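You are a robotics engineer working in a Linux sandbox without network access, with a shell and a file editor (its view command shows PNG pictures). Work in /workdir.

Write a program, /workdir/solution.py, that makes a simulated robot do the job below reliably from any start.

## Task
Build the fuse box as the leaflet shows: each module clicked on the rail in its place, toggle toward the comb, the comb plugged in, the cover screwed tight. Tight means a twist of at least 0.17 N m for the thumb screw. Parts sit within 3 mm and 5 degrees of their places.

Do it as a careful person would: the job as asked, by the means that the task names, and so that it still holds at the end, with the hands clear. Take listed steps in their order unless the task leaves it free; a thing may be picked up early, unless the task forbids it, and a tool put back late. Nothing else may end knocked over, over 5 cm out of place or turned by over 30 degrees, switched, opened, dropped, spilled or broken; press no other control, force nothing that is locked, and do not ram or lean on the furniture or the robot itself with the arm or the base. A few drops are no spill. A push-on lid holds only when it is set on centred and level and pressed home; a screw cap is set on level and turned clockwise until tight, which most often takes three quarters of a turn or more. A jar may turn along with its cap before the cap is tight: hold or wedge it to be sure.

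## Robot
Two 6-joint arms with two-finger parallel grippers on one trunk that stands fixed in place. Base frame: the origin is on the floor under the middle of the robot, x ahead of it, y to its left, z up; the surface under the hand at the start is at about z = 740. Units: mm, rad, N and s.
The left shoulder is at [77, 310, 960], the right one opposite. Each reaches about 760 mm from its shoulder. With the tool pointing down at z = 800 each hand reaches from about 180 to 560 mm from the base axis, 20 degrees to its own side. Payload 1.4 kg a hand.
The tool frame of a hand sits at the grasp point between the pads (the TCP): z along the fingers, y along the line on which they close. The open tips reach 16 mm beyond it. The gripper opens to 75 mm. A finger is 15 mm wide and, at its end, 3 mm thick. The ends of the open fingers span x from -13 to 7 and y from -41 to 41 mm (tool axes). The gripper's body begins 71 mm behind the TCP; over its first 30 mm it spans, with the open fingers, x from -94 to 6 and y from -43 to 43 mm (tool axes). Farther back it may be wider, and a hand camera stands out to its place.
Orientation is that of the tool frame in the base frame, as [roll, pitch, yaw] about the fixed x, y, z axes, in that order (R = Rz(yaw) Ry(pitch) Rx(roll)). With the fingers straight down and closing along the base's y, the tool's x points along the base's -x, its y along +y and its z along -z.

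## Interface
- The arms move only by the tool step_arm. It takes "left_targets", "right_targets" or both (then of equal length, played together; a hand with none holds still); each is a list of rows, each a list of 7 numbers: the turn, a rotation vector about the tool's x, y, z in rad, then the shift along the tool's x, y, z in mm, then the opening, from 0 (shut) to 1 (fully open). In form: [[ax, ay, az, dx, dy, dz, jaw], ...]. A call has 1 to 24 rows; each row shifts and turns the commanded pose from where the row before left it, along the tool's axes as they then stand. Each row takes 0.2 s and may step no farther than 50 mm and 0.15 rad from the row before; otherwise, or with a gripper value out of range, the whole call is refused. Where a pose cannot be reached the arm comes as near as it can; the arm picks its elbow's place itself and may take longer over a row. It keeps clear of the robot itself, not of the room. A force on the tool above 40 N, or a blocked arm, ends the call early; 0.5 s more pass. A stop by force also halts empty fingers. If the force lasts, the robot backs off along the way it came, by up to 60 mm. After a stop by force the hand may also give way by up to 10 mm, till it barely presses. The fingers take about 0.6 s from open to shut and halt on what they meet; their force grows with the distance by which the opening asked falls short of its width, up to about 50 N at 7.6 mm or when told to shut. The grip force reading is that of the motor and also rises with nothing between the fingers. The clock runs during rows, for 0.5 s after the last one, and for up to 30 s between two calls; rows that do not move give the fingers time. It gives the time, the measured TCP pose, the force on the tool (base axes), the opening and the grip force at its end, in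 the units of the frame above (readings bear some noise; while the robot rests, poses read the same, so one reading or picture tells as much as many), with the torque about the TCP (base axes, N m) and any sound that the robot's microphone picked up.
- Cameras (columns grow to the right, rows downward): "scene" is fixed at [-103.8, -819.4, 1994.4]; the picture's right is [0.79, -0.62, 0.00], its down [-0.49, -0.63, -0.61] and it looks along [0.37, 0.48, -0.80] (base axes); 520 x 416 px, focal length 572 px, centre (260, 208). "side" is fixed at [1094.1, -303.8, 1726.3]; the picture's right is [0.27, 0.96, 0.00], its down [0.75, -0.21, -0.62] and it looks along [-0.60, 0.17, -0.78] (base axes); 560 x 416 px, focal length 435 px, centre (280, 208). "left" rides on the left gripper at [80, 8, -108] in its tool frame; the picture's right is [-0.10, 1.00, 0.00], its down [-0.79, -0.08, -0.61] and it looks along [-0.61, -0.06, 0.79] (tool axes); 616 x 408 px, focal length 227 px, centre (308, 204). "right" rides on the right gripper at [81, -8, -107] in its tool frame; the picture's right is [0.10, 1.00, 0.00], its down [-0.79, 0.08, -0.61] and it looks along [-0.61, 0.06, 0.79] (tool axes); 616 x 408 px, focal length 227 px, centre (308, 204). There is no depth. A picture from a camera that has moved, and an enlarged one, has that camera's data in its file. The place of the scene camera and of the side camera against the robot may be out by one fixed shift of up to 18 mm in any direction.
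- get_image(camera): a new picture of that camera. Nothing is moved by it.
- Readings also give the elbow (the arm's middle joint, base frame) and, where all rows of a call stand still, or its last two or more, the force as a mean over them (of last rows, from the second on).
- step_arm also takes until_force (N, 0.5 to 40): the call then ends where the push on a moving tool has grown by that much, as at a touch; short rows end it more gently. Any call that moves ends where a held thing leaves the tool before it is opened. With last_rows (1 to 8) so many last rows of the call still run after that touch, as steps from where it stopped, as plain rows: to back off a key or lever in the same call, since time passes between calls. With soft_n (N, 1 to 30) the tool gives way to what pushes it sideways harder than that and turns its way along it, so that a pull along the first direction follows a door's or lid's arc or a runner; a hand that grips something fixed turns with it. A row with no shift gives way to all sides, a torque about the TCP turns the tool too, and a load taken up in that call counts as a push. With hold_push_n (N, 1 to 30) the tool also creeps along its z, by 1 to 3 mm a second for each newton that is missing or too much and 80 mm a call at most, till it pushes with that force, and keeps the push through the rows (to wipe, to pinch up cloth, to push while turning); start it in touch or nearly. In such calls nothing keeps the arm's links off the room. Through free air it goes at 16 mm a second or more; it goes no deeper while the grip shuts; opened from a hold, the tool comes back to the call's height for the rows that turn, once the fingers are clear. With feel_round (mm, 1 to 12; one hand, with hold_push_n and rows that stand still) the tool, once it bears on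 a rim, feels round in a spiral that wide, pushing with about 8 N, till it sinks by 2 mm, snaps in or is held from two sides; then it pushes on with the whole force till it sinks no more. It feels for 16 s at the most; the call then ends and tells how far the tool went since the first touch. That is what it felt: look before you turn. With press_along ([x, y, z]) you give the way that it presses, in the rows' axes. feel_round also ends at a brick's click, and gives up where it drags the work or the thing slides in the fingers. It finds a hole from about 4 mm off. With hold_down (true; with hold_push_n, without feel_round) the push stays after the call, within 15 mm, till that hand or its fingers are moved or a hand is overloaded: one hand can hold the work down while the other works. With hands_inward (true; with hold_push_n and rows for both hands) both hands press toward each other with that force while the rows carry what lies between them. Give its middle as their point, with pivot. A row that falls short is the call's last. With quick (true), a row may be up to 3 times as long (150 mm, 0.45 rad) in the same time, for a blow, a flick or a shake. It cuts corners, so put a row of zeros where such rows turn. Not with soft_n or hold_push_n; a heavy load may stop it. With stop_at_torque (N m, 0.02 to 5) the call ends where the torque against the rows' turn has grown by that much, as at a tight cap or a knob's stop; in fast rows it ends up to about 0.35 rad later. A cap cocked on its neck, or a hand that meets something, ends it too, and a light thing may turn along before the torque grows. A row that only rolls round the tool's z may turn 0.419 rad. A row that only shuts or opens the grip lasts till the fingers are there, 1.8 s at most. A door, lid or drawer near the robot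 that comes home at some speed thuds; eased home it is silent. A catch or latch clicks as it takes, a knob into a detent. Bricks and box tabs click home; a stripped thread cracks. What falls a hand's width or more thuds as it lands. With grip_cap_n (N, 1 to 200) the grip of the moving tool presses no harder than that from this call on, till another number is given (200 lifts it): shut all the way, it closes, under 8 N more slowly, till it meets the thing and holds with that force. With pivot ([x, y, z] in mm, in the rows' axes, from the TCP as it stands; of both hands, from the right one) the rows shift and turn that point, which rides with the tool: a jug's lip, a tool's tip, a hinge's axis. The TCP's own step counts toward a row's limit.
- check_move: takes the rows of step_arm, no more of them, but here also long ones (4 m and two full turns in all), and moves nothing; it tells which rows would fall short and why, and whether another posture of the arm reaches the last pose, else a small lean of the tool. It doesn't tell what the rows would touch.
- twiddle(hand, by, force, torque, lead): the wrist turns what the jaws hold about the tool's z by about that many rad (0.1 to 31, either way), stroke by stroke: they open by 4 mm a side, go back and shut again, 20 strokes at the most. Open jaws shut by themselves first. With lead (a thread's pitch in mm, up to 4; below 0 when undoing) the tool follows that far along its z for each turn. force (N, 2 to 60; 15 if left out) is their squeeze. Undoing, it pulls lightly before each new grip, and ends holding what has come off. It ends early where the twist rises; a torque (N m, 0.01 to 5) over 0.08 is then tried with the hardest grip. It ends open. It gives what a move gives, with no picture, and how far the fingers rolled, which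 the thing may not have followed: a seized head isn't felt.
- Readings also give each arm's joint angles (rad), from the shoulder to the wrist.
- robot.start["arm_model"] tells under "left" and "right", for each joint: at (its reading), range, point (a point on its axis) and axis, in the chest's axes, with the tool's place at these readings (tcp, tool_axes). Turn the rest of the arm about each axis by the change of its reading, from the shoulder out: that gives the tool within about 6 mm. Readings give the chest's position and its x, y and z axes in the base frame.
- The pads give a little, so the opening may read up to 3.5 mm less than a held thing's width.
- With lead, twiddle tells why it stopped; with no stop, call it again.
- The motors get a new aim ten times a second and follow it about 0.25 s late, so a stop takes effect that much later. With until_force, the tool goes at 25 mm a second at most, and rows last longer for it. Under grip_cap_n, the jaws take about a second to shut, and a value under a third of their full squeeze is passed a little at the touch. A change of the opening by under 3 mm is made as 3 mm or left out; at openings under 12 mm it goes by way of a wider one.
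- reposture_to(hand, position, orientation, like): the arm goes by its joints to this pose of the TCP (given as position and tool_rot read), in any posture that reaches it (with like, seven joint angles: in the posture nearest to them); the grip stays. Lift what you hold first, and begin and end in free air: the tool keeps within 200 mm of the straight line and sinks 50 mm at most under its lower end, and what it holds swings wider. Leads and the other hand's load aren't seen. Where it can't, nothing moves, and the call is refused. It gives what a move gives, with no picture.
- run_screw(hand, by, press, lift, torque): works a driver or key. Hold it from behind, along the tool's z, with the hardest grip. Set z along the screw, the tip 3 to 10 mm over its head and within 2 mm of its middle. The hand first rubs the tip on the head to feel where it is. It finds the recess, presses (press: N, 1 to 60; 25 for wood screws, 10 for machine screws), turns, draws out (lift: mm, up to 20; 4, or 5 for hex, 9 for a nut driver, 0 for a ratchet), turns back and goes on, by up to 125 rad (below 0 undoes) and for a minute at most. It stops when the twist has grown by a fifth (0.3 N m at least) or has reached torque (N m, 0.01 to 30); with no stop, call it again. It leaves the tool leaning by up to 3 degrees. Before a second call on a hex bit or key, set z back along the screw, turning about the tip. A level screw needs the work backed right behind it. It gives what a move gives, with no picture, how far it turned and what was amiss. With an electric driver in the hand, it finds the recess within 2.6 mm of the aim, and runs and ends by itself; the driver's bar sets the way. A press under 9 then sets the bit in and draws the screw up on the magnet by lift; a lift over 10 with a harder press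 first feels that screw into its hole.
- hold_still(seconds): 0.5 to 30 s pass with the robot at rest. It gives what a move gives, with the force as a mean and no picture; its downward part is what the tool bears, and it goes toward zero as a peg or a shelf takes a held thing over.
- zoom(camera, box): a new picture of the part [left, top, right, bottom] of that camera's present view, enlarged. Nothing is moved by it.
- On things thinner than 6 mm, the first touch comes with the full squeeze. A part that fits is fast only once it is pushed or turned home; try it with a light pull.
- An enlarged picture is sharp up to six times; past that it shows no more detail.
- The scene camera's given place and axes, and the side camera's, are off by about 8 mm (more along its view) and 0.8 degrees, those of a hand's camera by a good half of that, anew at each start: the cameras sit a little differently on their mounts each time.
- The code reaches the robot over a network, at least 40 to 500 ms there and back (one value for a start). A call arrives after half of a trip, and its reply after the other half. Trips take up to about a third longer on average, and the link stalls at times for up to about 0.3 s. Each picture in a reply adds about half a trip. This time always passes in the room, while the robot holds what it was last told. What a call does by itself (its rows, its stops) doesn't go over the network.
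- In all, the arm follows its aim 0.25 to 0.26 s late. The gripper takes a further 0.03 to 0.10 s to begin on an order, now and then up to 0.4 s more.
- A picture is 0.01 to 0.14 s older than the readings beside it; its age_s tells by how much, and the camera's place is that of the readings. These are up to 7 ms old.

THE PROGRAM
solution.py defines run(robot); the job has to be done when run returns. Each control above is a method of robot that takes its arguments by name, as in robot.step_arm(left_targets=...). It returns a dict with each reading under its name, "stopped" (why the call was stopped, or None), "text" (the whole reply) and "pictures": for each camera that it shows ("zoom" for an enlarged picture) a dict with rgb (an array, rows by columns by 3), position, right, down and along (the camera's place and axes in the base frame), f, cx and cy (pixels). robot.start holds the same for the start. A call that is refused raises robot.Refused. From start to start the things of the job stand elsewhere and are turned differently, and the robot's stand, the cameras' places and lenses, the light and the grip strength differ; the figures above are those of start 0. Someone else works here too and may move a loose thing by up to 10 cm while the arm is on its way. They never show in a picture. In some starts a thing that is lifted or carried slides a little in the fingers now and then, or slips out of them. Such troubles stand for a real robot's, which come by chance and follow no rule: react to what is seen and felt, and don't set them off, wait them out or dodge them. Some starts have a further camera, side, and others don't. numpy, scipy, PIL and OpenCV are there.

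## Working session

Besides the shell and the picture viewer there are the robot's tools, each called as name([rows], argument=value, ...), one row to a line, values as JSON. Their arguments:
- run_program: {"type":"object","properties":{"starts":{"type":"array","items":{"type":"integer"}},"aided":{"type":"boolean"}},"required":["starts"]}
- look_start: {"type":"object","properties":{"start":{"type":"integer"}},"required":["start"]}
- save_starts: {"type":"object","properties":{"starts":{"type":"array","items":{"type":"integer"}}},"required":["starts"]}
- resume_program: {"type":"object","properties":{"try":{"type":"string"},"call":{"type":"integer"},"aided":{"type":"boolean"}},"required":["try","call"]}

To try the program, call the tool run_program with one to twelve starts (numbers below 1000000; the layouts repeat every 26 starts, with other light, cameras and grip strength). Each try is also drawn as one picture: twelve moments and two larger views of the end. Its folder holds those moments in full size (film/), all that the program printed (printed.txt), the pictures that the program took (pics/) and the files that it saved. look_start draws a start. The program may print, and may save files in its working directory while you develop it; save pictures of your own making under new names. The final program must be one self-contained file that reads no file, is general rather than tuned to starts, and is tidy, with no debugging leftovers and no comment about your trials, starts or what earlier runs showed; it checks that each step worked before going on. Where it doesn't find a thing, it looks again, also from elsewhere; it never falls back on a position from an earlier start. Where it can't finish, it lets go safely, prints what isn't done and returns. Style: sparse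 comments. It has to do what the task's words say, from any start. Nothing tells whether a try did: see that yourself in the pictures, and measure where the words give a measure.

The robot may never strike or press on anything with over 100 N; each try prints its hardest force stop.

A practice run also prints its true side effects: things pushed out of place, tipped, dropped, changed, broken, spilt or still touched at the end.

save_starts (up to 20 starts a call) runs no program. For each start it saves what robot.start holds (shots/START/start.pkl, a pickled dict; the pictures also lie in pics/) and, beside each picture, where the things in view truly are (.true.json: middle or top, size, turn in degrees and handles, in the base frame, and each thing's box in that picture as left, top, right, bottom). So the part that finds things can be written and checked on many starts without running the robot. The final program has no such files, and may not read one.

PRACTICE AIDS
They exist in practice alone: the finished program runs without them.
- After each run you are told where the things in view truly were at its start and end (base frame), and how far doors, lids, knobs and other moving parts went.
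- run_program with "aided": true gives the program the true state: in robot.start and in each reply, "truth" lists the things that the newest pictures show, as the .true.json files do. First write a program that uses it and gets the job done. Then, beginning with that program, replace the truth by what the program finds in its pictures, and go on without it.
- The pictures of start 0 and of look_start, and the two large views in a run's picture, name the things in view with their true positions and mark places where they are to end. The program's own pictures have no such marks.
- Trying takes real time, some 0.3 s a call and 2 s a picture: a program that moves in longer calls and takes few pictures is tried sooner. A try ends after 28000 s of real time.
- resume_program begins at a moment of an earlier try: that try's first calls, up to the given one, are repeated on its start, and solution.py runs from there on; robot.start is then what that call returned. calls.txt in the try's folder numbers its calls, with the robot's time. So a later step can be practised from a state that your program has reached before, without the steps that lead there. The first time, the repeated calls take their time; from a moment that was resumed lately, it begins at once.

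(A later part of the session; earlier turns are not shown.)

run_program(starts=[40,41,45,47,49,51,52,53,54,55,56,57])

```text
start 40: the program ran to its end; ended at 2420 s after 1531 calls; force stops 0; side effects: none; picture: runs/050_start40/film.png
truly, at the start (base frame, mm): fuse box middle [610.0, -67.0, 785.0], turned -90.0 degrees; neutral bar middle [648.0, 263.0, 762.0], turned -148.0 degrees; earth bar middle [578.0, 196.0, 754.0], turned 165.0 degrees; busbar comb middle [443.0, -106.0, 749.0], turned -87.0 degrees; fuse box cover middle [486.0, -517.0, 786.0], turned 8.0 degrees; earth leakage module middle [294.0, 221.0, 758.0], turned -12.0 degrees; rail breaker middle [392.0, 275.0, 792.0], turned -100.0 degrees; rail breaker middle [418.0, 416.0, 792.0], turned -100.0 degrees; rail breaker middle [516.0, 301.0, 792.0], turned -100.0 degrees; rail breaker middle [507.0, 254.0, 792.0], turned -100.0 degrees; rail breaker middle [409.0, 369.0, 792.0], turned -100.0 degrees; rail breaker middle [401.0, 322.0, 792.0], turned -100.0 degrees; thumb screw middle [356.0, -226.0, 755.0], turned 13.0 degrees; thumb screw middle [363.0, -158.0, 755.0], turned -141.0 degrees; breaker board middle [499.0, 328.0, 749.0], turned -100.0 degrees; cover board middle [540.0, -421.0, 754.0], turned -99.0 degrees
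truly, at the end (base frame, mm): fuse box middle [344.0, -2.0, 785.0], turned -93.0 degrees; neutral bar middle [405.0, 40.0, 776.0], turned 87.0 degrees; earth bar middle [400.0, -51.0, 776.0], turned 87.0 degrees; busbar comb middle [295.0, -9.0, 817.0], turned -93.0 degrees; fuse box cover middle [344.0, -2.0, 813.0], turned -93.0 degrees; earth leakage module middle [335.0, 52.0, 803.0], turned -93.0 degrees; rail breaker middle [334.0, 25.0, 803.0], turned -93.0 degrees; rail breaker middle [333.0, 7.0, 803.0], turned -93.0 degrees; rail breaker middle [332.0, -11.0, 803.0], turned -93.0 degrees; rail breaker middle [331.0, -29.0, 803.0], turned -93.0 degrees; rail breaker middle [330.0, -47.0, 803.0], turned -93.0 degrees; rail breaker middle [329.0, -65.0, 803.0], turned -93.0 degrees; thumb screw middle [350.0, 108.0, 833.0], turned 28.0 degrees; thumb screw middle [338.0, -112.0, 833.0], turned -108.0 degrees; breaker board middle [499.0, 328.0, 749.0], turned -100.0 degrees; cover board middle [540.0, -421.0, 754.0], turned -99.0 degrees
seated|13|[753]STOP left stopped in row 5 (left hand): the held thing left the tool; |[754] the red breaker slipped in the fingers.

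start 41: the program ran to its end; ended at 3079 s after 1946 calls; force stops 0; side effects: none; picture: runs/050_start41/film.png
truly, at the start (base frame, mm): fuse box middle [606.0, -128.0, 785.0], turned -94.0 degrees; neutral bar middle [690.0, 145.0, 754.0], turned -30.0 degrees; earth bar middle [562.0, 438.0, 754.0], turned 153.0 degrees; busbar comb middle [388.0, -174.0, 749.0], turned -22.0 degrees; fuse box cover middle [531.0, -521.0, 788.0], turned -7.0 degrees; earth leakage module middle [555.0, 153.0, 765.0], turned -67.0 degrees; rail breaker middle [432.0, 214.0, 792.0], turned -89.0 degrees; rail breaker middle [428.0, 358.0, 792.0], turned -89.0 degrees; rail breaker middle [548.0, 265.0, 792.0], turned -89.0 degrees; rail breaker middle [549.0, 217.0, 792.0], turned -89.0 degrees; rail breaker middle [429.0, 310.0, 792.0], turned -89.0 degrees; rail breaker middle [431.0, 262.0, 792.0], turned -89.0 degrees; thumb screw middle [516.0, -332.0, 767.0], turned -95.0 degrees; thumb screw middle [432.0, -304.0, 755.0], turned -122.0 degrees; breaker board middle [525.0, 289.0, 749.0], turned -89.0 degrees; cover board middle [505.0, -456.0, 754.0], turned -88.0 degrees
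truly, at the end (base frame, mm): fuse box middle [341.0, -43.0, 785.0], turned -89.0 degrees; neutral bar middle [398.0, 4.0, 776.0], turned 92.0 degrees; earth bar middle [400.0, -88.0, 776.0], turned 91.0 degrees; busbar comb middle [293.0, -53.0, 817.0], turned -88.0 degrees; fuse box cover middle [341.0, -43.0, 813.0], turned -89.0 degrees; earth leakage module middle [328.0, 10.0, 803.0], turned -89.0 degrees; rail breaker middle [328.0, -17.0, 803.0], turned -89.0 degrees; rail breaker middle [329.0, -35.0, 803.0], turned -89.0 degrees; rail breaker middle [329.0, -53.0, 803.0], turned -88.0 degrees; rail breaker middle [330.0, -89.0, 803.0], turned -88.0 degrees; rail breaker middle [330.0, -71.0, 803.0], turned -88.0 degrees; rail breaker middle [330.0, -107.0, 803.0], turned -88.0 degrees; thumb screw middle [344.0, -153.0, 833.0], turned -66.0 degrees; thumb screw middle [338.0, 67.0, 833.0], turned -40.0 degrees; cover board middle [505.0, -456.0, 754.0], turned -88.0 degrees
seated|13|[236]STOP left stopped in row 11 (left hand): the held thing left the tool;|[237] the blue bar slipped in the fingers.|[1138] could not get a good grip on the comb.|[1408] could not get a good grip on the comb.|[1451] found no free way.

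start 45: the program ran to its end; ended at 2326 s after 1459 calls; force stops 0; side effects: none; picture: runs/050_start45/film.png
truly, at the start (base frame, mm): fuse box middle [600.0, -49.0, 785.0], turned -91.0 degrees; neutral bar middle [388.0, 176.0, 754.0], turned -175.0 degrees; earth bar middle [665.0, 182.0, 754.0], turned 56.0 degrees; busbar comb middle [275.0, -187.0, 749.0], turned -104.0 degrees; fuse box cover middle [470.0, -490.0, 788.0], turned 29.0 degrees; earth leakage module middle [482.0, 171.0, 758.0], turned 15.0 degrees; rail breaker middle [427.0, 268.0, 792.0], turned -86.0 degrees; rail breaker middle [417.0, 412.0, 792.0], turned -86.0 degrees; rail breaker middle [540.0, 324.0, 792.0], turned -86.0 degrees; rail breaker middle [543.0, 276.0, 792.0], turned -86.0 degrees; rail breaker middle [420.0, 364.0, 792.0], turned -86.0 degrees; rail breaker middle [423.0, 316.0, 792.0], turned -86.0 degrees; thumb screw middle [694.0, -250.0, 755.0], turned -67.0 degrees; thumb screw middle [671.0, -343.0, 755.0], turned -101.0 degrees; breaker board middle [517.0, 346.0, 749.0], turned -86.0 degrees; cover board middle [505.0, -415.0, 754.0], turned -94.0 degrees
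truly, at the end (base frame, mm): fuse box middle [332.0, -57.0, 785.0], turned -91.0 degrees; neutral bar middle [391.0, -12.0, 776.0], turned 89.0 degrees; earth bar middle [388.0, -104.0, 776.0], turned -91.0 degrees; busbar comb middle [283.0, -65.0, 817.0], turned -91.0 degrees; fuse box cover middle [332.0, -57.0, 813.0], turned -91.0 degrees; earth leakage module middle [321.0, -2.0, 803.0], turned -91.0 degrees; rail breaker middle [320.0, -29.0, 803.0], turned -91.0 degrees; rail breaker middle [320.0, -47.0, 803.0], turned -91.0 degrees; rail breaker middle [320.0, -65.0, 803.0], turned -91.0 degrees; rail breaker middle [319.0, -83.0, 803.0], turned -91.0 degrees; rail breaker middle [319.0, -101.0, 803.0], turned -91.0 degrees; rail breaker middle [318.0, -119.0, 803.0], turned -91.0 degrees; thumb screw middle [334.0, 53.0, 833.0], turned 53.0 degrees; thumb screw middle [329.0, -167.0, 833.0], turned -80.0 degrees; cover board middle [505.0, -415.0, 754.0], turned -94.0 degrees; breaker board middle [517.0, 346.0, 749.0], turned -86.0 degrees
seated|13|[100]STOP right stopped in row 5 (right hand): the held thing left the tool|[101] the comb slipped in the fingers.|[751]STOP left stopped in row 3 (left hand): the arm was blocked; the comma|[765]STOP left stopped in row 3 (left hand): the arm was blocked; the comma|[786]STOP left stopped in row 3 (left hand): the arm was blocked; the comma

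start 47: the program ran to its end; ended at 2063 s after 1297 calls; force stops 0; side effects: none; picture: runs/050_start47/film.png
truly, at the start (base frame, mm): fuse box middle [620.0, -70.0, 785.0], turned -90.0 degrees; neutral bar middle [584.0, 146.0, 754.0], turned 32.0 degrees; earth bar middle [534.0, 469.0, 746.0], turned 154.0 degrees; busbar comb middle [424.0, -134.0, 749.0], turned -25.0 degrees; fuse box cover middle [469.0, -487.0, 788.0], turned 154.0 degrees; earth leakage module middle [393.0, 504.0, 758.0], turned -110.0 degrees; rail breaker middle [403.0, 277.0, 792.0], turned -97.0 degrees; rail breaker middle [421.0, 420.0, 792.0], turned -97.0 degrees; rail breaker middle [525.0, 311.0, 792.0], turned -97.0 degrees; rail breaker middle [519.0, 263.0, 792.0], turned -97.0 degrees; rail breaker middle [415.0, 373.0, 792.0], turned -97.0 degrees; rail breaker middle [409.0, 325.0, 792.0], turned -97.0 degrees; thumb screw middle [461.0, -251.0, 755.0], turned 160.0 degrees; thumb screw middle [367.0, -198.0, 755.0], turned -5.0 degrees; breaker board middle [506.0, 337.0, 749.0], turned -97.0 degrees; cover board middle [503.0, -405.0, 754.0], turned -90.0 degrees
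truly, at the end (base frame, mm): fuse box middle [344.0, 19.0, 785.0], turned -91.0 degrees; neutral bar middle [403.0, 64.0, 776.0], turned -91.0 degrees; earth bar middle [401.0, -28.0, 776.0], turned 89.0 degrees; busbar comb middle [295.0, 11.0, 817.0], turned -91.0 degrees; fuse box cover middle [344.0, 20.0, 813.0], turned -91.0 degrees; earth leakage module middle [333.0, 73.0, 803.0], turned -91.0 degrees; rail breaker middle [333.0, 47.0, 803.0], turned -91.0 degrees; rail breaker middle [332.0, 11.0, 803.0], turned -91.0 degrees; rail breaker middle [332.0, 29.0, 803.0], turned -91.0 degrees; rail breaker middle [331.0, -7.0, 803.0], turned -91.0 degrees; rail breaker middle [331.0, -25.0, 803.0], turned -91.0 degrees; rail breaker middle [331.0, -43.0, 803.0], turned -91.0 degrees; thumb screw middle [342.0, -91.0, 833.0], turned -117.0 degrees; thumb screw middle [346.0, 129.0, 833.0], turned -16.0 degrees; cover board middle [503.0, -405.0, 754.0], turned -90.0 degrees; breaker board middle [506.0, 337.0, 749.0], turned -97.0 degrees
seated|13

start 49: the program ran to its end; ended at 2055 s after 1357 calls; force stops 1, the hardest at 40 N; side effects: none; picture: runs/050_start49/film.png
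truly, at the start (base frame, mm): fuse box middle [598.0, 48.0, 785.0], turned -96.0 degrees; neutral bar middle [655.0, 573.0, 746.0], turned -158.0 degrees; earth bar middle [481.0, 294.0, 754.0], turned -36.0 degrees; busbar comb middle [425.0, -104.0, 756.0], turned -82.0 degrees; fuse box cover middle [492.0, -415.0, 785.0], turned 155.0 degrees; earth leakage module middle [470.0, 601.0, 758.0], turned 167.0 degrees; rail breaker middle [425.0, 358.0, 792.0], turned -90.0 degrees; rail breaker middle [425.0, 502.0, 792.0], turned -90.0 degrees; rail breaker middle [542.0, 406.0, 792.0], turned -90.0 degrees; rail breaker middle [542.0, 358.0, 792.0], turned -90.0 degrees; rail breaker middle [425.0, 454.0, 792.0], turned -90.0 degrees; rail breaker middle [425.0, 406.0, 792.0], turned -90.0 degrees; thumb screw middle [312.0, -162.0, 755.0], turned 141.0 degrees; thumb screw middle [509.0, -161.0, 767.0], turned 98.0 degrees; breaker board middle [520.0, 430.0, 749.0], turned -90.0 degrees; cover board middle [535.0, -302.0, 754.0], turned -94.0 degrees
truly, at the end (base frame, mm): fuse box middle [340.0, 37.0, 785.0], turned -88.0 degrees; neutral bar middle [397.0, 84.0, 776.0], turned 91.0 degrees; earth bar middle [400.0, -7.0, 776.0], turned -88.0 degrees; busbar comb middle [292.0, 26.0, 817.0], turned -88.0 degrees; fuse box cover middle [340.0, 37.0, 813.0], turned -88.0 degrees; earth leakage module middle [327.0, 90.0, 803.0], turned -89.0 degrees; rail breaker middle [327.0, 63.0, 803.0], turned -89.0 degrees; rail breaker middle [328.0, 45.0, 803.0], turned -89.0 degrees; rail breaker middle [328.0, 27.0, 803.0], turned -89.0 degrees; rail breaker middle [329.0, -9.0, 803.0], turned -88.0 degrees; rail breaker middle [329.0, 9.0, 803.0], turned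 -88.0 degrees; rail breaker middle [330.0, -27.0, 803.0], turned -88.0 degrees; thumb screw middle [337.0, 147.0, 833.0], turned 103.0 degrees; thumb screw middle [343.0, -73.0, 833.0], turned -38.0 degrees; breaker board middle [520.0, 430.0, 749.0], turned -90.0 degrees; cover board middle [535.0, -302.0, 754.0], turned -94.0 degrees
seated|13|[458]STOP left stopped in row 3 (left hand): the force on the tool passed i

start 51: the program ran to its end; ended at 2123 s after 1326 calls; force stops 0; side effects: none; picture: runs/050_start51/film.png
truly, at the start (base frame, mm): fuse box middle [670.0, -70.0, 785.0], turned -90.0 degrees; neutral bar middle [476.0, 135.0, 754.0], turned 166.0 degrees; earth bar middle [676.0, 168.0, 754.0], turned -99.0 degrees; busbar comb middle [476.0, -182.0, 749.0], turned -163.0 degrees; fuse box cover middle [630.0, -458.0, 788.0], turned -176.0 degrees; earth leakage module middle [359.0, 239.0, 758.0], turned 71.0 degrees; rail breaker middle [482.0, 274.0, 792.0], turned -90.0 degrees; rail breaker middle [482.0, 418.0, 792.0], turned -90.0 degrees; rail breaker middle [599.0, 323.0, 792.0], turned -90.0 degrees; rail breaker middle [599.0, 275.0, 792.0], turned -90.0 degrees; rail breaker middle [482.0, 370.0, 792.0], turned -90.0 degrees; rail breaker middle [482.0, 322.0, 792.0], turned -90.0 degrees; thumb screw middle [474.0, -59.0, 755.0], turned 133.0 degrees; thumb screw middle [502.0, -302.0, 764.0], turned 155.0 degrees; breaker board middle [577.0, 347.0, 749.0], turned -90.0 degrees
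truly, at the end (base frame, mm): fuse box middle [340.0, -43.0, 785.0], turned -91.0 degrees; neutral bar middle [399.0, 2.0, 776.0], turned 89.0 degrees; earth bar middle [398.0, -90.0, 776.0], turned -91.0 degrees; busbar comb middle [292.0, -51.0, 817.0], turned -91.0 degrees; fuse box cover middle [340.0, -43.0, 813.0], turned -91.0 degrees; earth leakage module middle [329.0, 11.0, 803.0], turned -91.0 degrees; rail breaker middle [329.0, -16.0, 803.0], turned -91.0 degrees; rail breaker middle [328.0, -52.0, 803.0], turned -91.0 degrees; rail breaker middle [328.0, -34.0, 803.0], turned -91.0 degrees; rail breaker middle [328.0, -70.0, 803.0], turned -91.0 degrees; rail breaker middle [327.0, -88.0, 803.0], turned -91.0 degrees; rail breaker middle [327.0, -106.0, 803.0], turned -91.0 degrees; thumb screw middle [338.0, -153.0, 833.0], turned -148.0 degrees; thumb screw middle [342.0, 67.0, 833.0], turned -161.0 degrees
seated|13

start 52: the program ran to its end; ended at 2188 s after 1370 calls; force stops 0; side effects: none; picture: runs/050_start52/film.png
truly, at the start (base frame, mm): fuse box middle [613.0, -129.0, 785.0], turned -88.0 degrees; neutral bar middle [628.0, 413.0, 754.0], turned -138.0 degrees; earth bar middle [695.0, 91.0, 754.0], turned -92.0 degrees; busbar comb middle [425.0, -260.0, 756.0], turned -73.0 degrees; fuse box cover middle [596.0, -546.0, 785.0], turned -93.0 degrees; earth leakage module middle [581.0, 152.0, 766.0], turned -97.0 degrees; rail breaker middle [405.0, 229.0, 792.0], turned -97.0 degrees; rail breaker middle [422.0, 372.0, 792.0], turned -97.0 degrees; rail breaker middle [527.0, 263.0, 792.0], turned -97.0 degrees; rail breaker middle [521.0, 215.0, 792.0], turned -97.0 degrees; rail breaker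 middle [417.0, 324.0, 792.0], turned -97.0 degrees; rail breaker middle [411.0, 277.0, 792.0], turned -97.0 degrees; thumb screw middle [383.0, -149.0, 755.0], turned -94.0 degrees; thumb screw middle [314.0, -272.0, 755.0], turned 6.0 degrees; breaker board middle [508.0, 289.0, 749.0], turned -97.0 degrees; cover board middle [516.0, -450.0, 754.0], turned -93.0 degrees
truly, at the end (base frame, mm): fuse box middle [339.0, 1.0, 785.0], turned -91.0 degrees; neutral bar middle [399.0, 46.0, 776.0], turned 89.0 degrees; earth bar middle [397.0, -46.0, 776.0], turned 89.0 degrees; busbar comb middle [290.0, -7.0, 817.0], turned -91.0 degrees; fuse box cover middle [340.0, 1.0, 813.0], turned -91.0 degrees; earth leakage module middle [329.0, 55.0, 803.0], turned -91.0 degrees; rail breaker middle [328.0, 28.0, 803.0], turned -91.0 degrees; rail breaker middle [328.0, 10.0, 803.0], turned -91.0 degrees; rail breaker middle [327.0, -8.0, 803.0], turned -91.0 degrees; rail breaker middle [327.0, -26.0, 803.0], turned -91.0 degrees; rail breaker middle [327.0, -44.0, 803.0], turned -91.0 degrees; rail breaker middle [326.0, -62.0, 803.0], turned -91.0 degrees; thumb screw middle [337.0, -109.0, 833.0], turned -130.0 degrees; thumb screw middle [342.0, 111.0, 833.0], turned -65.0 degrees; cover board middle [516.0, -450.0, 754.0], turned -93.0 degrees; breaker board middle [508.0, 289.0, 749.0], turned -97.0 degrees
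seated|13|[846] the fingers missed the comb.|[851]STOP right stopped in row 5 (left hand): the held thing left the tool;

start 53: the program ran to its end; ended at 2841 s after 1589 calls; force stops 0; side effects: none; picture: runs/050_start53/film.png
truly, at the start (base frame, mm): fuse box middle [620.0, -70.0, 785.0], turned -90.0 degrees; neutral bar middle [513.0, 180.0, 754.0], turned -103.0 degrees; earth bar middle [580.0, 442.0, 766.0], turned 1.0 degrees; busbar comb middle [306.0, -181.0, 749.0], turned -165.0 degrees; fuse box cover middle [508.0, -553.0, 785.0], turned -17.0 degrees; earth leakage module middle [653.0, 149.0, 758.0], turned -60.0 degrees; rail breaker middle [425.0, 270.0, 792.0], turned -89.0 degrees; rail breaker middle [423.0, 414.0, 792.0], turned -89.0 degrees; rail breaker middle [541.0, 320.0, 792.0], turned -89.0 degrees; rail breaker middle [542.0, 272.0, 792.0], turned -89.0 degrees; rail breaker middle [424.0, 366.0, 792.0], turned -89.0 degrees; rail breaker middle [424.0, 318.0, 792.0], turned -89.0 degrees; thumb screw middle [402.0, -140.0, 755.0], turned 80.0 degrees; thumb screw middle [453.0, -92.0, 755.0], turned -96.0 degrees; cover board middle [493.0, -415.0, 754.0], turned -95.0 degrees; breaker board middle [519.0, 344.0, 749.0], turned -89.0 degrees
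truly, at the end (base frame, mm): fuse box middle [349.0, -17.0, 785.0], turned -92.0 degrees; neutral bar middle [409.0, 28.0, 776.0], turned -91.0 degrees; earth bar middle [406.0, -64.0, 776.0], turned -92.0 degrees; busbar comb middle [300.0, -25.0, 817.0], turned -92.0 degrees; fuse box cover middle [350.0, -17.0, 813.0], turned -92.0 degrees; earth leakage module middle [339.0, 37.0, 803.0], turned -92.0 degrees; rail breaker middle [338.0, 11.0, 803.0], turned -92.0 degrees; rail breaker middle [338.0, -7.0, 803.0], turned -92.0 degrees; rail breaker middle [337.0, -25.0, 803.0], turned -92.0 degrees; rail breaker middle [336.0, -61.0, 803.0], turned -92.0 degrees; rail breaker middle [337.0, -43.0, 803.0], turned -92.0 degrees; rail breaker middle [336.0, -79.0, 803.0], turned -92.0 degrees; thumb screw middle [353.0, 93.0, 833.0], turned 138.0 degrees; thumb screw middle [346.0, -127.0, 833.0], turned 45.0 degrees; cover board middle [493.0, -415.0, 754.0], turned -95.0 degrees; breaker board middle [519.0, 344.0, 749.0], turned -89.0 degrees
seated|13|[1557]STOP right stopped in row 24 (right hand): the held thing left the too

start 54: the program ran to its end; ended at 2124 s after 1359 calls; force stops 0; side effects: none; picture: runs/050_start54/film.png
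truly, at the start (base frame, mm): fuse box middle [620.0, -70.0, 785.0], turned -90.0 degrees; neutral bar middle [689.0, 144.0, 754.0], turned 166.0 degrees; earth bar middle [539.0, 178.0, 754.0], turned 91.0 degrees; busbar comb middle [417.0, -130.0, 749.0], turned -18.0 degrees; fuse box cover middle [514.0, -485.0, 788.0], turned -82.0 degrees; earth leakage module middle [635.0, 288.0, 770.0], turned -58.0 degrees; rail breaker middle [416.0, 265.0, 792.0], turned -85.0 degrees; rail breaker middle [403.0, 409.0, 792.0], turned -85.0 degrees; rail breaker middle [528.0, 323.0, 792.0], turned -85.0 degrees; rail breaker middle [532.0, 275.0, 792.0], turned -85.0 degrees; rail breaker middle [407.0, 361.0, 792.0], turned -85.0 degrees; rail breaker middle [411.0, 313.0, 792.0], turned -85.0 degrees; thumb screw middle [468.0, -260.0, 767.0], turned 63.0 degrees; thumb screw middle [565.0, -274.0, 767.0], turned 148.0 degrees; breaker board middle [504.0, 345.0, 749.0], turned -85.0 degrees; cover board middle [543.0, -384.0, 754.0], turned -88.0 degrees
truly, at the end (base frame, mm): fuse box middle [356.0, 0.0, 785.0], turned -91.0 degrees; neutral bar middle [415.0, 45.0, 776.0], turned 89.0 degrees; earth bar middle [413.0, -47.0, 776.0], turned 89.0 degrees; busbar comb middle [307.0, -9.0, 817.0], turned -90.0 degrees; fuse box cover middle [356.0, 0.0, 813.0], turned -91.0 degrees; earth leakage module middle [345.0, 53.0, 803.0], turned -91.0 degrees; rail breaker middle [344.0, 27.0, 803.0], turned -91.0 degrees; rail breaker middle [344.0, -9.0, 803.0], turned -91.0 degrees; rail breaker middle [344.0, 9.0, 803.0], turned -91.0 degrees; rail breaker middle [343.0, -27.0, 803.0], turned -91.0 degrees; rail breaker middle [343.0, -45.0, 803.0], turned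 -91.0 degrees; rail breaker middle [343.0, -63.0, 803.0], turned -91.0 degrees; thumb screw middle [357.0, 110.0, 833.0], turned -142.0 degrees; thumb screw middle [354.0, -110.0, 833.0], turned 127.0 degrees; breaker board middle [504.0, 345.0, 749.0], turned -85.0 degrees; cover board middle [543.0, -384.0, 754.0], turned -88.0 degrees
seated|13|[812]STOP right stopped in row 1 (right hand): the held thing left the tool

start 55: the program ran to its end; ended at 2400 s after 1332 calls; force stops 0; side effects: none; picture: runs/050_start55/film.png
truly, at the start (base frame, mm): fuse box middle [608.0, -64.0, 785.0], turned -88.0 degrees; neutral bar middle [326.0, 227.0, 754.0], turned 124.0 degrees; earth bar middle [627.0, 299.0, 766.0], turned 125.0 degrees; busbar comb middle [363.0, -96.0, 749.0], turned 104.0 degrees; fuse box cover middle [528.0, -491.0, 787.0], turned -10.0 degrees; earth leakage module middle [737.0, 347.0, 758.0], turned 11.0 degrees; rail breaker middle [420.0, 261.0, 792.0], turned -89.0 degrees; rail breaker middle [417.0, 405.0, 792.0], turned -89.0 degrees; rail breaker middle [536.0, 310.0, 792.0], turned -89.0 degrees; rail breaker middle [537.0, 262.0, 792.0], turned -89.0 degrees; rail breaker middle [418.0, 357.0, 792.0], turned -89.0 degrees; rail breaker middle [419.0, 309.0, 792.0], turned -89.0 degrees; thumb screw middle [384.0, -212.0, 755.0], turned -28.0 degrees; thumb screw middle [463.0, -227.0, 755.0], turned -55.0 degrees; breaker board middle [513.0, 334.0, 749.0], turned -89.0 degrees; cover board middle [515.0, -413.0, 754.0], turned -99.0 degrees
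truly, at the end (base frame, mm): fuse box middle [347.0, 17.0, 785.0], turned -90.0 degrees; neutral bar middle [404.0, 63.0, 776.0], turned 91.0 degrees; earth bar middle [405.0, -29.0, 776.0], turned 90.0 degrees; busbar comb middle [299.0, 7.0, 817.0], turned -90.0 degrees; fuse box cover middle [346.0, 16.0, 813.0], turned -90.0 degrees; earth leakage module middle [334.0, 71.0, 803.0], turned -90.0 degrees; rail breaker middle [334.0, 43.0, 803.0], turned -90.0 degrees; rail breaker middle [335.0, 25.0, 803.0], turned -90.0 degrees; rail breaker middle [335.0, 7.0, 803.0], turned -90.0 degrees; rail breaker middle [335.0, -11.0, 803.0], turned -90.0 degrees; rail breaker middle [335.0, -29.0, 803.0], turned -90.0 degrees; rail breaker middle [335.0, -47.0, 803.0], turned -90.0 degrees; thumb screw middle [346.0, 127.0, 833.0], turned -47.0 degrees; thumb screw middle [347.0, -93.0, 833.0], turned -46.0 degrees; cover board middle [515.0, -413.0, 754.0], turned -99.0 degrees; breaker board middle [513.0, 334.0, 749.0], turned -89.0 degrees
seated|13

start 56: the program ran to its end; ended at 1063 s after 773 calls; force stops 0; side effects: none; picture: runs/050_start56/film.png
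truly, at the start (base frame, mm): fuse box middle [670.0, -120.0, 785.0], turned -90.0 degrees; neutral bar middle [742.0, 405.0, 754.0], turned -76.0 degrees; earth bar middle [615.0, 123.0, 754.0], turned -57.0 degrees; busbar comb middle [462.0, -179.0, 749.0], turned 84.0 degrees; fuse box cover middle [560.0, -567.0, 788.0], turned -176.0 degrees; earth leakage module middle [497.0, 48.0, 758.0], turned -128.0 degrees; rail breaker middle [459.0, 220.0, 792.0], turned -89.0 degrees; rail breaker middle [458.0, 364.0, 792.0], turned -89.0 degrees; rail breaker middle [576.0, 269.0, 792.0], turned -89.0 degrees; rail breaker middle [576.0, 221.0, 792.0], turned -89.0 degrees; rail breaker middle [458.0, 316.0, 792.0], turned -89.0 degrees; rail breaker middle [459.0, 268.0, 792.0], turned -89.0 degrees; thumb screw middle [387.0, -103.0, 755.0], turned 95.0 degrees; thumb screw middle [387.0, -213.0, 755.0], turned 146.0 degrees; cover board middle [548.0, -464.0, 754.0], turned -79.0 degrees; breaker board middle [554.0, 293.0, 749.0], turned -89.0 degrees
truly, at the end (base frame, mm): fuse box middle [380.0, -7.0, 785.0], turned -95.0 degrees; neutral bar middle [758.0, 408.0, 746.0], turned -76.0 degrees; earth bar middle [358.0, 470.0, 754.0], turned -61.0 degrees; busbar comb middle [336.0, -278.0, 749.0], turned -102.0 degrees; fuse box cover middle [560.0, -567.0, 788.0], turned -176.0 degrees; earth leakage module middle [352.0, 349.0, 758.0], turned -41.0 degrees; rail breaker middle [459.0, 220.0, 792.0], turned -89.0 degrees; rail breaker middle [458.0, 364.0, 792.0], turned -89.0 degrees; rail breaker middle [576.0, 269.0, 792.0], turned -89.0 degrees; rail breaker middle [576.0, 221.0, 792.0], turned -89.0 degrees; rail breaker middle [458.0, 316.0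, 792.0], turned -89.0 degrees; rail breaker middle [459.0, 268.0, 792.0], turned -89.0 degrees; thumb screw middle [366.0, 223.0, 752.0], turned -122.0 degrees; thumb screw middle [373.0, -211.0, 752.0], turned 124.0 degrees; cover board middle [548.0, -464.0, 754.0], turned -79.0 degrees; breaker board middle [554.0, 293.0, 749.0], turned -89.0 degrees
seated|0|[696] the fingers missed the blue bar.|[727] found no way to handle the blue bar.|[737] found no way to handle the blue bar.|[747] found no way to handle the blue bar.|[757] found no way to handle the blue bar.|[767] found no way to handle the blue bar.

start 57: the program ran to its end; ended at 2161 s after 1371 calls; force stops 0; side effects: none; picture: runs/050_start57/film.png
truly, at the start (base frame, mm): fuse box middle [595.0, -43.0, 785.0], turned -92.0 degrees; neutral bar middle [621.0, 475.0, 746.0], turned -58.0 degrees; earth bar middle [455.0, 478.0, 746.0], turned 34.0 degrees; busbar comb middle [289.0, -112.0, 749.0], turned -101.0 degrees; fuse box cover middle [475.0, -472.0, 788.0], turned 67.0 degrees; earth leakage module middle [714.0, 340.0, 758.0], turned 156.0 degrees; rail breaker middle [424.0, 271.0, 792.0], turned -93.0 degrees; rail breaker middle [431.0, 415.0, 792.0], turned -93.0 degrees; rail breaker middle [543.0, 313.0, 792.0], turned -93.0 degrees; rail breaker middle [541.0, 265.0, 792.0], turned -93.0 degrees; rail breaker middle [429.0, 367.0, 792.0], turned -93.0 degrees; rail breaker middle [427.0, 319.0, 792.0], turned -93.0 degrees; thumb screw middle [362.0, -249.0, 755.0], turned -161.0 degrees; thumb screw middle [433.0, -234.0, 755.0], turned -152.0 degrees; breaker board middle [523.0, 338.0, 749.0], turned -93.0 degrees; cover board middle [515.0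, -393.0, 754.0], turned -94.0 degrees
truly, at the end (base frame, mm): fuse box middle [349.0, 17.0, 785.0], turned -89.0 degrees; neutral bar middle [406.0, 63.0, 776.0], turned -89.0 degrees; earth bar middle [408.0, -28.0, 776.0], turned 91.0 degrees; busbar comb middle [301.0, 7.0, 817.0], turned -89.0 degrees; fuse box cover middle [349.0, 17.0, 813.0], turned -89.0 degrees; earth leakage module middle [336.0, 71.0, 803.0], turned -89.0 degrees; rail breaker middle [337.0, 43.0, 803.0], turned -89.0 degrees; rail breaker middle [337.0, 7.0, 803.0], turned -89.0 degrees; rail breaker middle [337.0, 25.0, 803.0], turned -89.0 degrees; rail breaker middle [338.0, -29.0, 803.0], turned -89.0 degrees; rail breaker middle [338.0, -11.0, 803.0], turned -89.0 degrees; rail breaker middle [339.0, -47.0, 803.0], turned -89.0 degrees; thumb screw middle [351.0, -93.0, 833.0], turned 118.0 degrees; thumb screw middle [347.0, 127.0, 833.0], turned 157.0 degrees; cover board middle [515.0, -393.0, 754.0], turned -94.0 degrees; breaker board middle [523.0, 338.0, 749.0], turned -93.0 degrees
seated|13|[953] the box was not seen under the cover.
```

```bash
cd /workdir/runs; cp /workdir/w/final_v1.py /workdir/solution.py; grep -v "^\[[0-9]*\] \(box \(left\|right\)\|around\)" 050_start56/log.txt | awk -F'[][]' '$2>560 && $2<740' | cut -c1-170 | head -70
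```

```text
[565] detect thumb screw 0.17 (array([348.2, 233.3, 752.4]), array([-0.,  1.,  0.]))
[565] detect thumb screw 0.07 (array([346.7, 231.3, 751.3]), array([0. , 0.7, 0.7]))
[639] detect thumb screw 0.19 (array([348.2, 233.3, 752.4]), array([-0.,  1.,  0.]))
[639] detect thumb screw 0.07 (array([346.7, 231.3, 751.3]), array([0. , 0.7, 0.7]))
[647] box wall 4.2
[656] box at [372.4  -2.4] -94.13 station [365.  20.]
[665] box wall 3.4
[674] box at [366.2   1.5] -93.47 station [365.  20.]
[674] chain blue bar ['left 70.0 stand', 'left 11.9 fit']
[678] track blue bar 0.58 [-0.5  0.3 -3.5] z 736.6
[678] chain blue bar ['left 11.9 fit']
[682] track blue bar 0.6 [-0.8  0.8 -3.8] z 736.2
[684] track blue bar 0.54 [ 2.1 -0.5  0.8] z 737.1
[693] at grasp [-2.6 -0.8 -3.  -0.   0.8  0.1]
[694] closed blue bar 0.0 of 11.9
[696] TROUBLE Trying again: the fingers missed the blue bar.
[696] == STATE trouble t 917.7 cpu 128.93 wall 1066.56
[710] detect blue bar 0.45 (array([737.3, 430.2, 743.5]), array([-0.,  1.,  0.]))
[717] detect blue bar 0.53 (array([738.4, 431.3, 741.8]), array([0., 1., 0.]))
[725] detect blue bar 0.55 (array([738.3, 429.4, 743.2]), array([-0.,  1.,  0.]))
[725] detect blue bar 0.61 (array([738.3, 429.4, 743.2]), array([-0.,  1.,  0.]))
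[725] detect thumb screw 0.0 False
[725] detect thumb screw 0.0 False
[725] chain blue bar None
[727] track blue bar 0.63 [ 3.9  1.4 -2.2] z 737.8
[727] chain blue bar None
[727] chain blue bar None
[727] chain blue bar None
[727] TROUBLE Trying again: found no way to handle the blue bar.
[727] == STATE trouble t 959.3 cpu 140.11 wall 1109.96
[734] chain blue bar None
[737] track blue bar 0.63 [-4.  -0.8 -3.6] z 736.3
[737] chain blue bar None
[737] chain blue bar None
[737] TROUBLE Trying again: found no way to handle the blue bar.
[737] == STATE trouble t 983.2 cpu 144.1 wall 1128.68
```

```bash
cd /workdir/runs; grep -v "^\[[0-9]*\] \(box \(left\|right\)\|around\)" 050_start41/log.txt | awk -F'[][]' '$2>880 && $2<1150' | grep -v " held \| at grasp" | cut -c1-150 | head -70
```

```text
[881] track comb 0.23 [ 0.3 -2.4 -3.4] z 736.7
[889] detect comb 0.33 (array([324.2, 471.8, 746.8]), array([0., 0., 1.]))
[896] detect comb 0.4 (array([326.3, 475.5, 745.7]), array([-0.,  1., -0.]))
[896] chain comb ['left 12.0 air', 'right 6.6 fit']
[899] track comb 0.27 [ 0.6  1.6 -2.9] z 737.1
[907] detect comb 0.32 (array([324.6, 471.9, 748.4]), array([0., 0., 1.]))
[914] detect comb 0.4 (array([325.7, 475.4, 745.9]), array([-0.,  1., -0.]))
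[914] chain comb ['left 12.0 air', 'right 6.6 fit']
[917] track comb 0.27 [ 0.9  1.8 -2.7] z 737.5
[925] detect comb 0.33 (array([324.2, 472. , 748. ]), array([0., 0., 1.]))
[932] detect comb 0.39 (array([326.3, 476.2, 745.8]), array([-0.,  1., -0.]))
[932] chain comb ['left 12.0 air', 'right 6.6 fit']
[935] track comb 0.24 [ 0.4  0.8 -3. ] z 736.9
[943] detect comb 0.31 (array([324.6, 472.2, 746.4]), array([0.1, 0.1, 1. ]))
[950] detect comb 0.37 (array([326.4, 475.4, 745.9]), array([-0.,  1., -0.]))
[958] detect comb 0.36 (array([326.4, 475.4, 745.9]), array([-0.,  1., -0.]))
[958] detect comb 0.38 (array([326.4, 475.4, 745.9]), array([-0.,  1., -0.]))
[958] chain comb ['left 12.0 air', 'right 6.6 fit']
[961] track comb 0.25 [ 0.3  1.5 -2.8] z 737.3
[969] detect comb 0.33 (array([324.5, 471.9, 748.4]), array([-0.,  0.,  1.]))
[976] detect comb 0.39 (array([326.1, 475.7, 745.7]), array([-0.,  1., -0.]))
[976] chain comb ['left 12.0 air', 'right 6.6 fit']
[979] track comb 0.23 [ 1.1  0.4 -3.1] z 737.1
[987] detect comb 0.34 (array([324.9, 472.2, 747.6]), array([-0.,  0.,  1.]))
[994] detect comb 0.39 (array([326.3, 476. , 745.9]), array([-0.,  1., -0.]))
[994] chain comb ['left 12.0 air', 'right 6.6 fit']
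[997] track comb 0.27 [ 0.7  1.2 -2.6] z 737.5
[1005] detect comb 0.32 (array([324.2, 472.1, 748.4]), array([-0.,  0.,  1.]))
[1012] detect comb 0.38 (array([326.1, 476. , 745.8]), array([-0.,  1., -0.]))
[1012] chain comb ['left 12.0 air', 'right 6.6 fit']
[1015] track comb 0.23 [ 1.5  0.3 -3.4] z 736.7
[1023] detect comb 0.31 (array([324.4, 472.1, 748.5]), array([0., 0., 1.]))
[1030] detect comb 0.4 (array([326. , 475.8, 746.1]), array([-0.,  1., -0.]))
[1030] chain comb ['left 12.0 air', 'right 6.6 fit']
[1033] track comb 0.26 [ 0.9  1.3 -2.9] z 737.4
[1041] detect comb 0.32 (array([323.8, 472.2, 748.5]), array([0., 0., 1.]))
[1048] detect comb 0.4 (array([326.1, 475.8, 746.5]), array([-0.,  1., -0.]))
[1048] chain comb ['left 12.0 air', 'right 6.6 fit']
[1051] track comb 0.24 [ 1.3  0.4 -3.2] z 737.0
[1059] detect comb 0.34 (array([324.9, 472.1, 748.1]), array([0., 0., 1.]))
[1066] detect comb 0.43 (array([326.2, 475.6, 746. ]), array([-0.,  1., -0.]))
[1066] chain comb ['left 12.0 air', 'right 6.6 fit']
[1069] track comb 0.25 [ 0.7  1.5 -2.9] z 737.3
[1077] detect comb 0.33 (array([324.8, 472.3, 748.3]), array([-0.,  0.,  1.]))
[1084] detect comb 0.4 (array([326.2, 475.8, 745.9]), array([-0.,  1., -0.]))
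[1084] chain comb ['left 12.0 air', 'right 6.6 fit']
[1087] track comb 0.23 [ 1.2  0.4 -3. ] z 737.3
[1095] detect comb 0.34 (array([324.7, 472.1, 748. ]), array([-0.,  0.,  1.]))
[1102] detect comb 0.41 (array([326.4, 475.8, 746. ]), array([-0.,  1., -0.]))
[1102] chain comb ['left 12.0 air', 'right 6.6 fit']
[1105] track comb 0.23 [ 1.   0.4 -3.2] z 737.0
[1113] detect comb 0.32 (array([319.4, 472.2, 748.5]), array([-0.,  0.,  1.]))
[1120] detect comb 0.4 (array([326. , 475.6, 746. ]), array([-0.,  1., -0.]))
[1120] chain comb ['left 12.0 air', 'right 6.6 fit']
[1123] track comb 0.23 [ 1.2  0.8 -3. ] z 737.1
[1131] detect comb 0.33 (array([324.7, 471.9, 748.2]), array([-0.,  0.,  1.]))
[1138] detect comb 0.4 (array([326. , 475.7, 745.9]), array([-0.,  1., -0.]))
[1138] TROUBLE Trying again: could not get a good grip on the comb.
[1138] == STATE trouble t 1634.5 cpu 279.98 wall 2112.61
[1146] chain comb ['left 12.0 air', 'right 6.6 fit']
```

```bash
cd /workdir/w; wc -l src/*.py; ls /workdir/runs | tail -15
```

```text
   197 src/a_geom.py
   157 src/b_shape.py
    94 src/c_models.py
   358 src/d_fit.py
   248 src/e_arm.py
   598 src/f_scene.py
   381 src/g_plan.py
   464 src/h_job.py
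   461 src/i_build.py
  2958 total
049_start48
049_start49
049_start50
050_start40
050_start41
050_start45
050_start47
050_start49
050_start51
050_start52
050_start53
050_start54
050_start55
050_start56
050_start57
```

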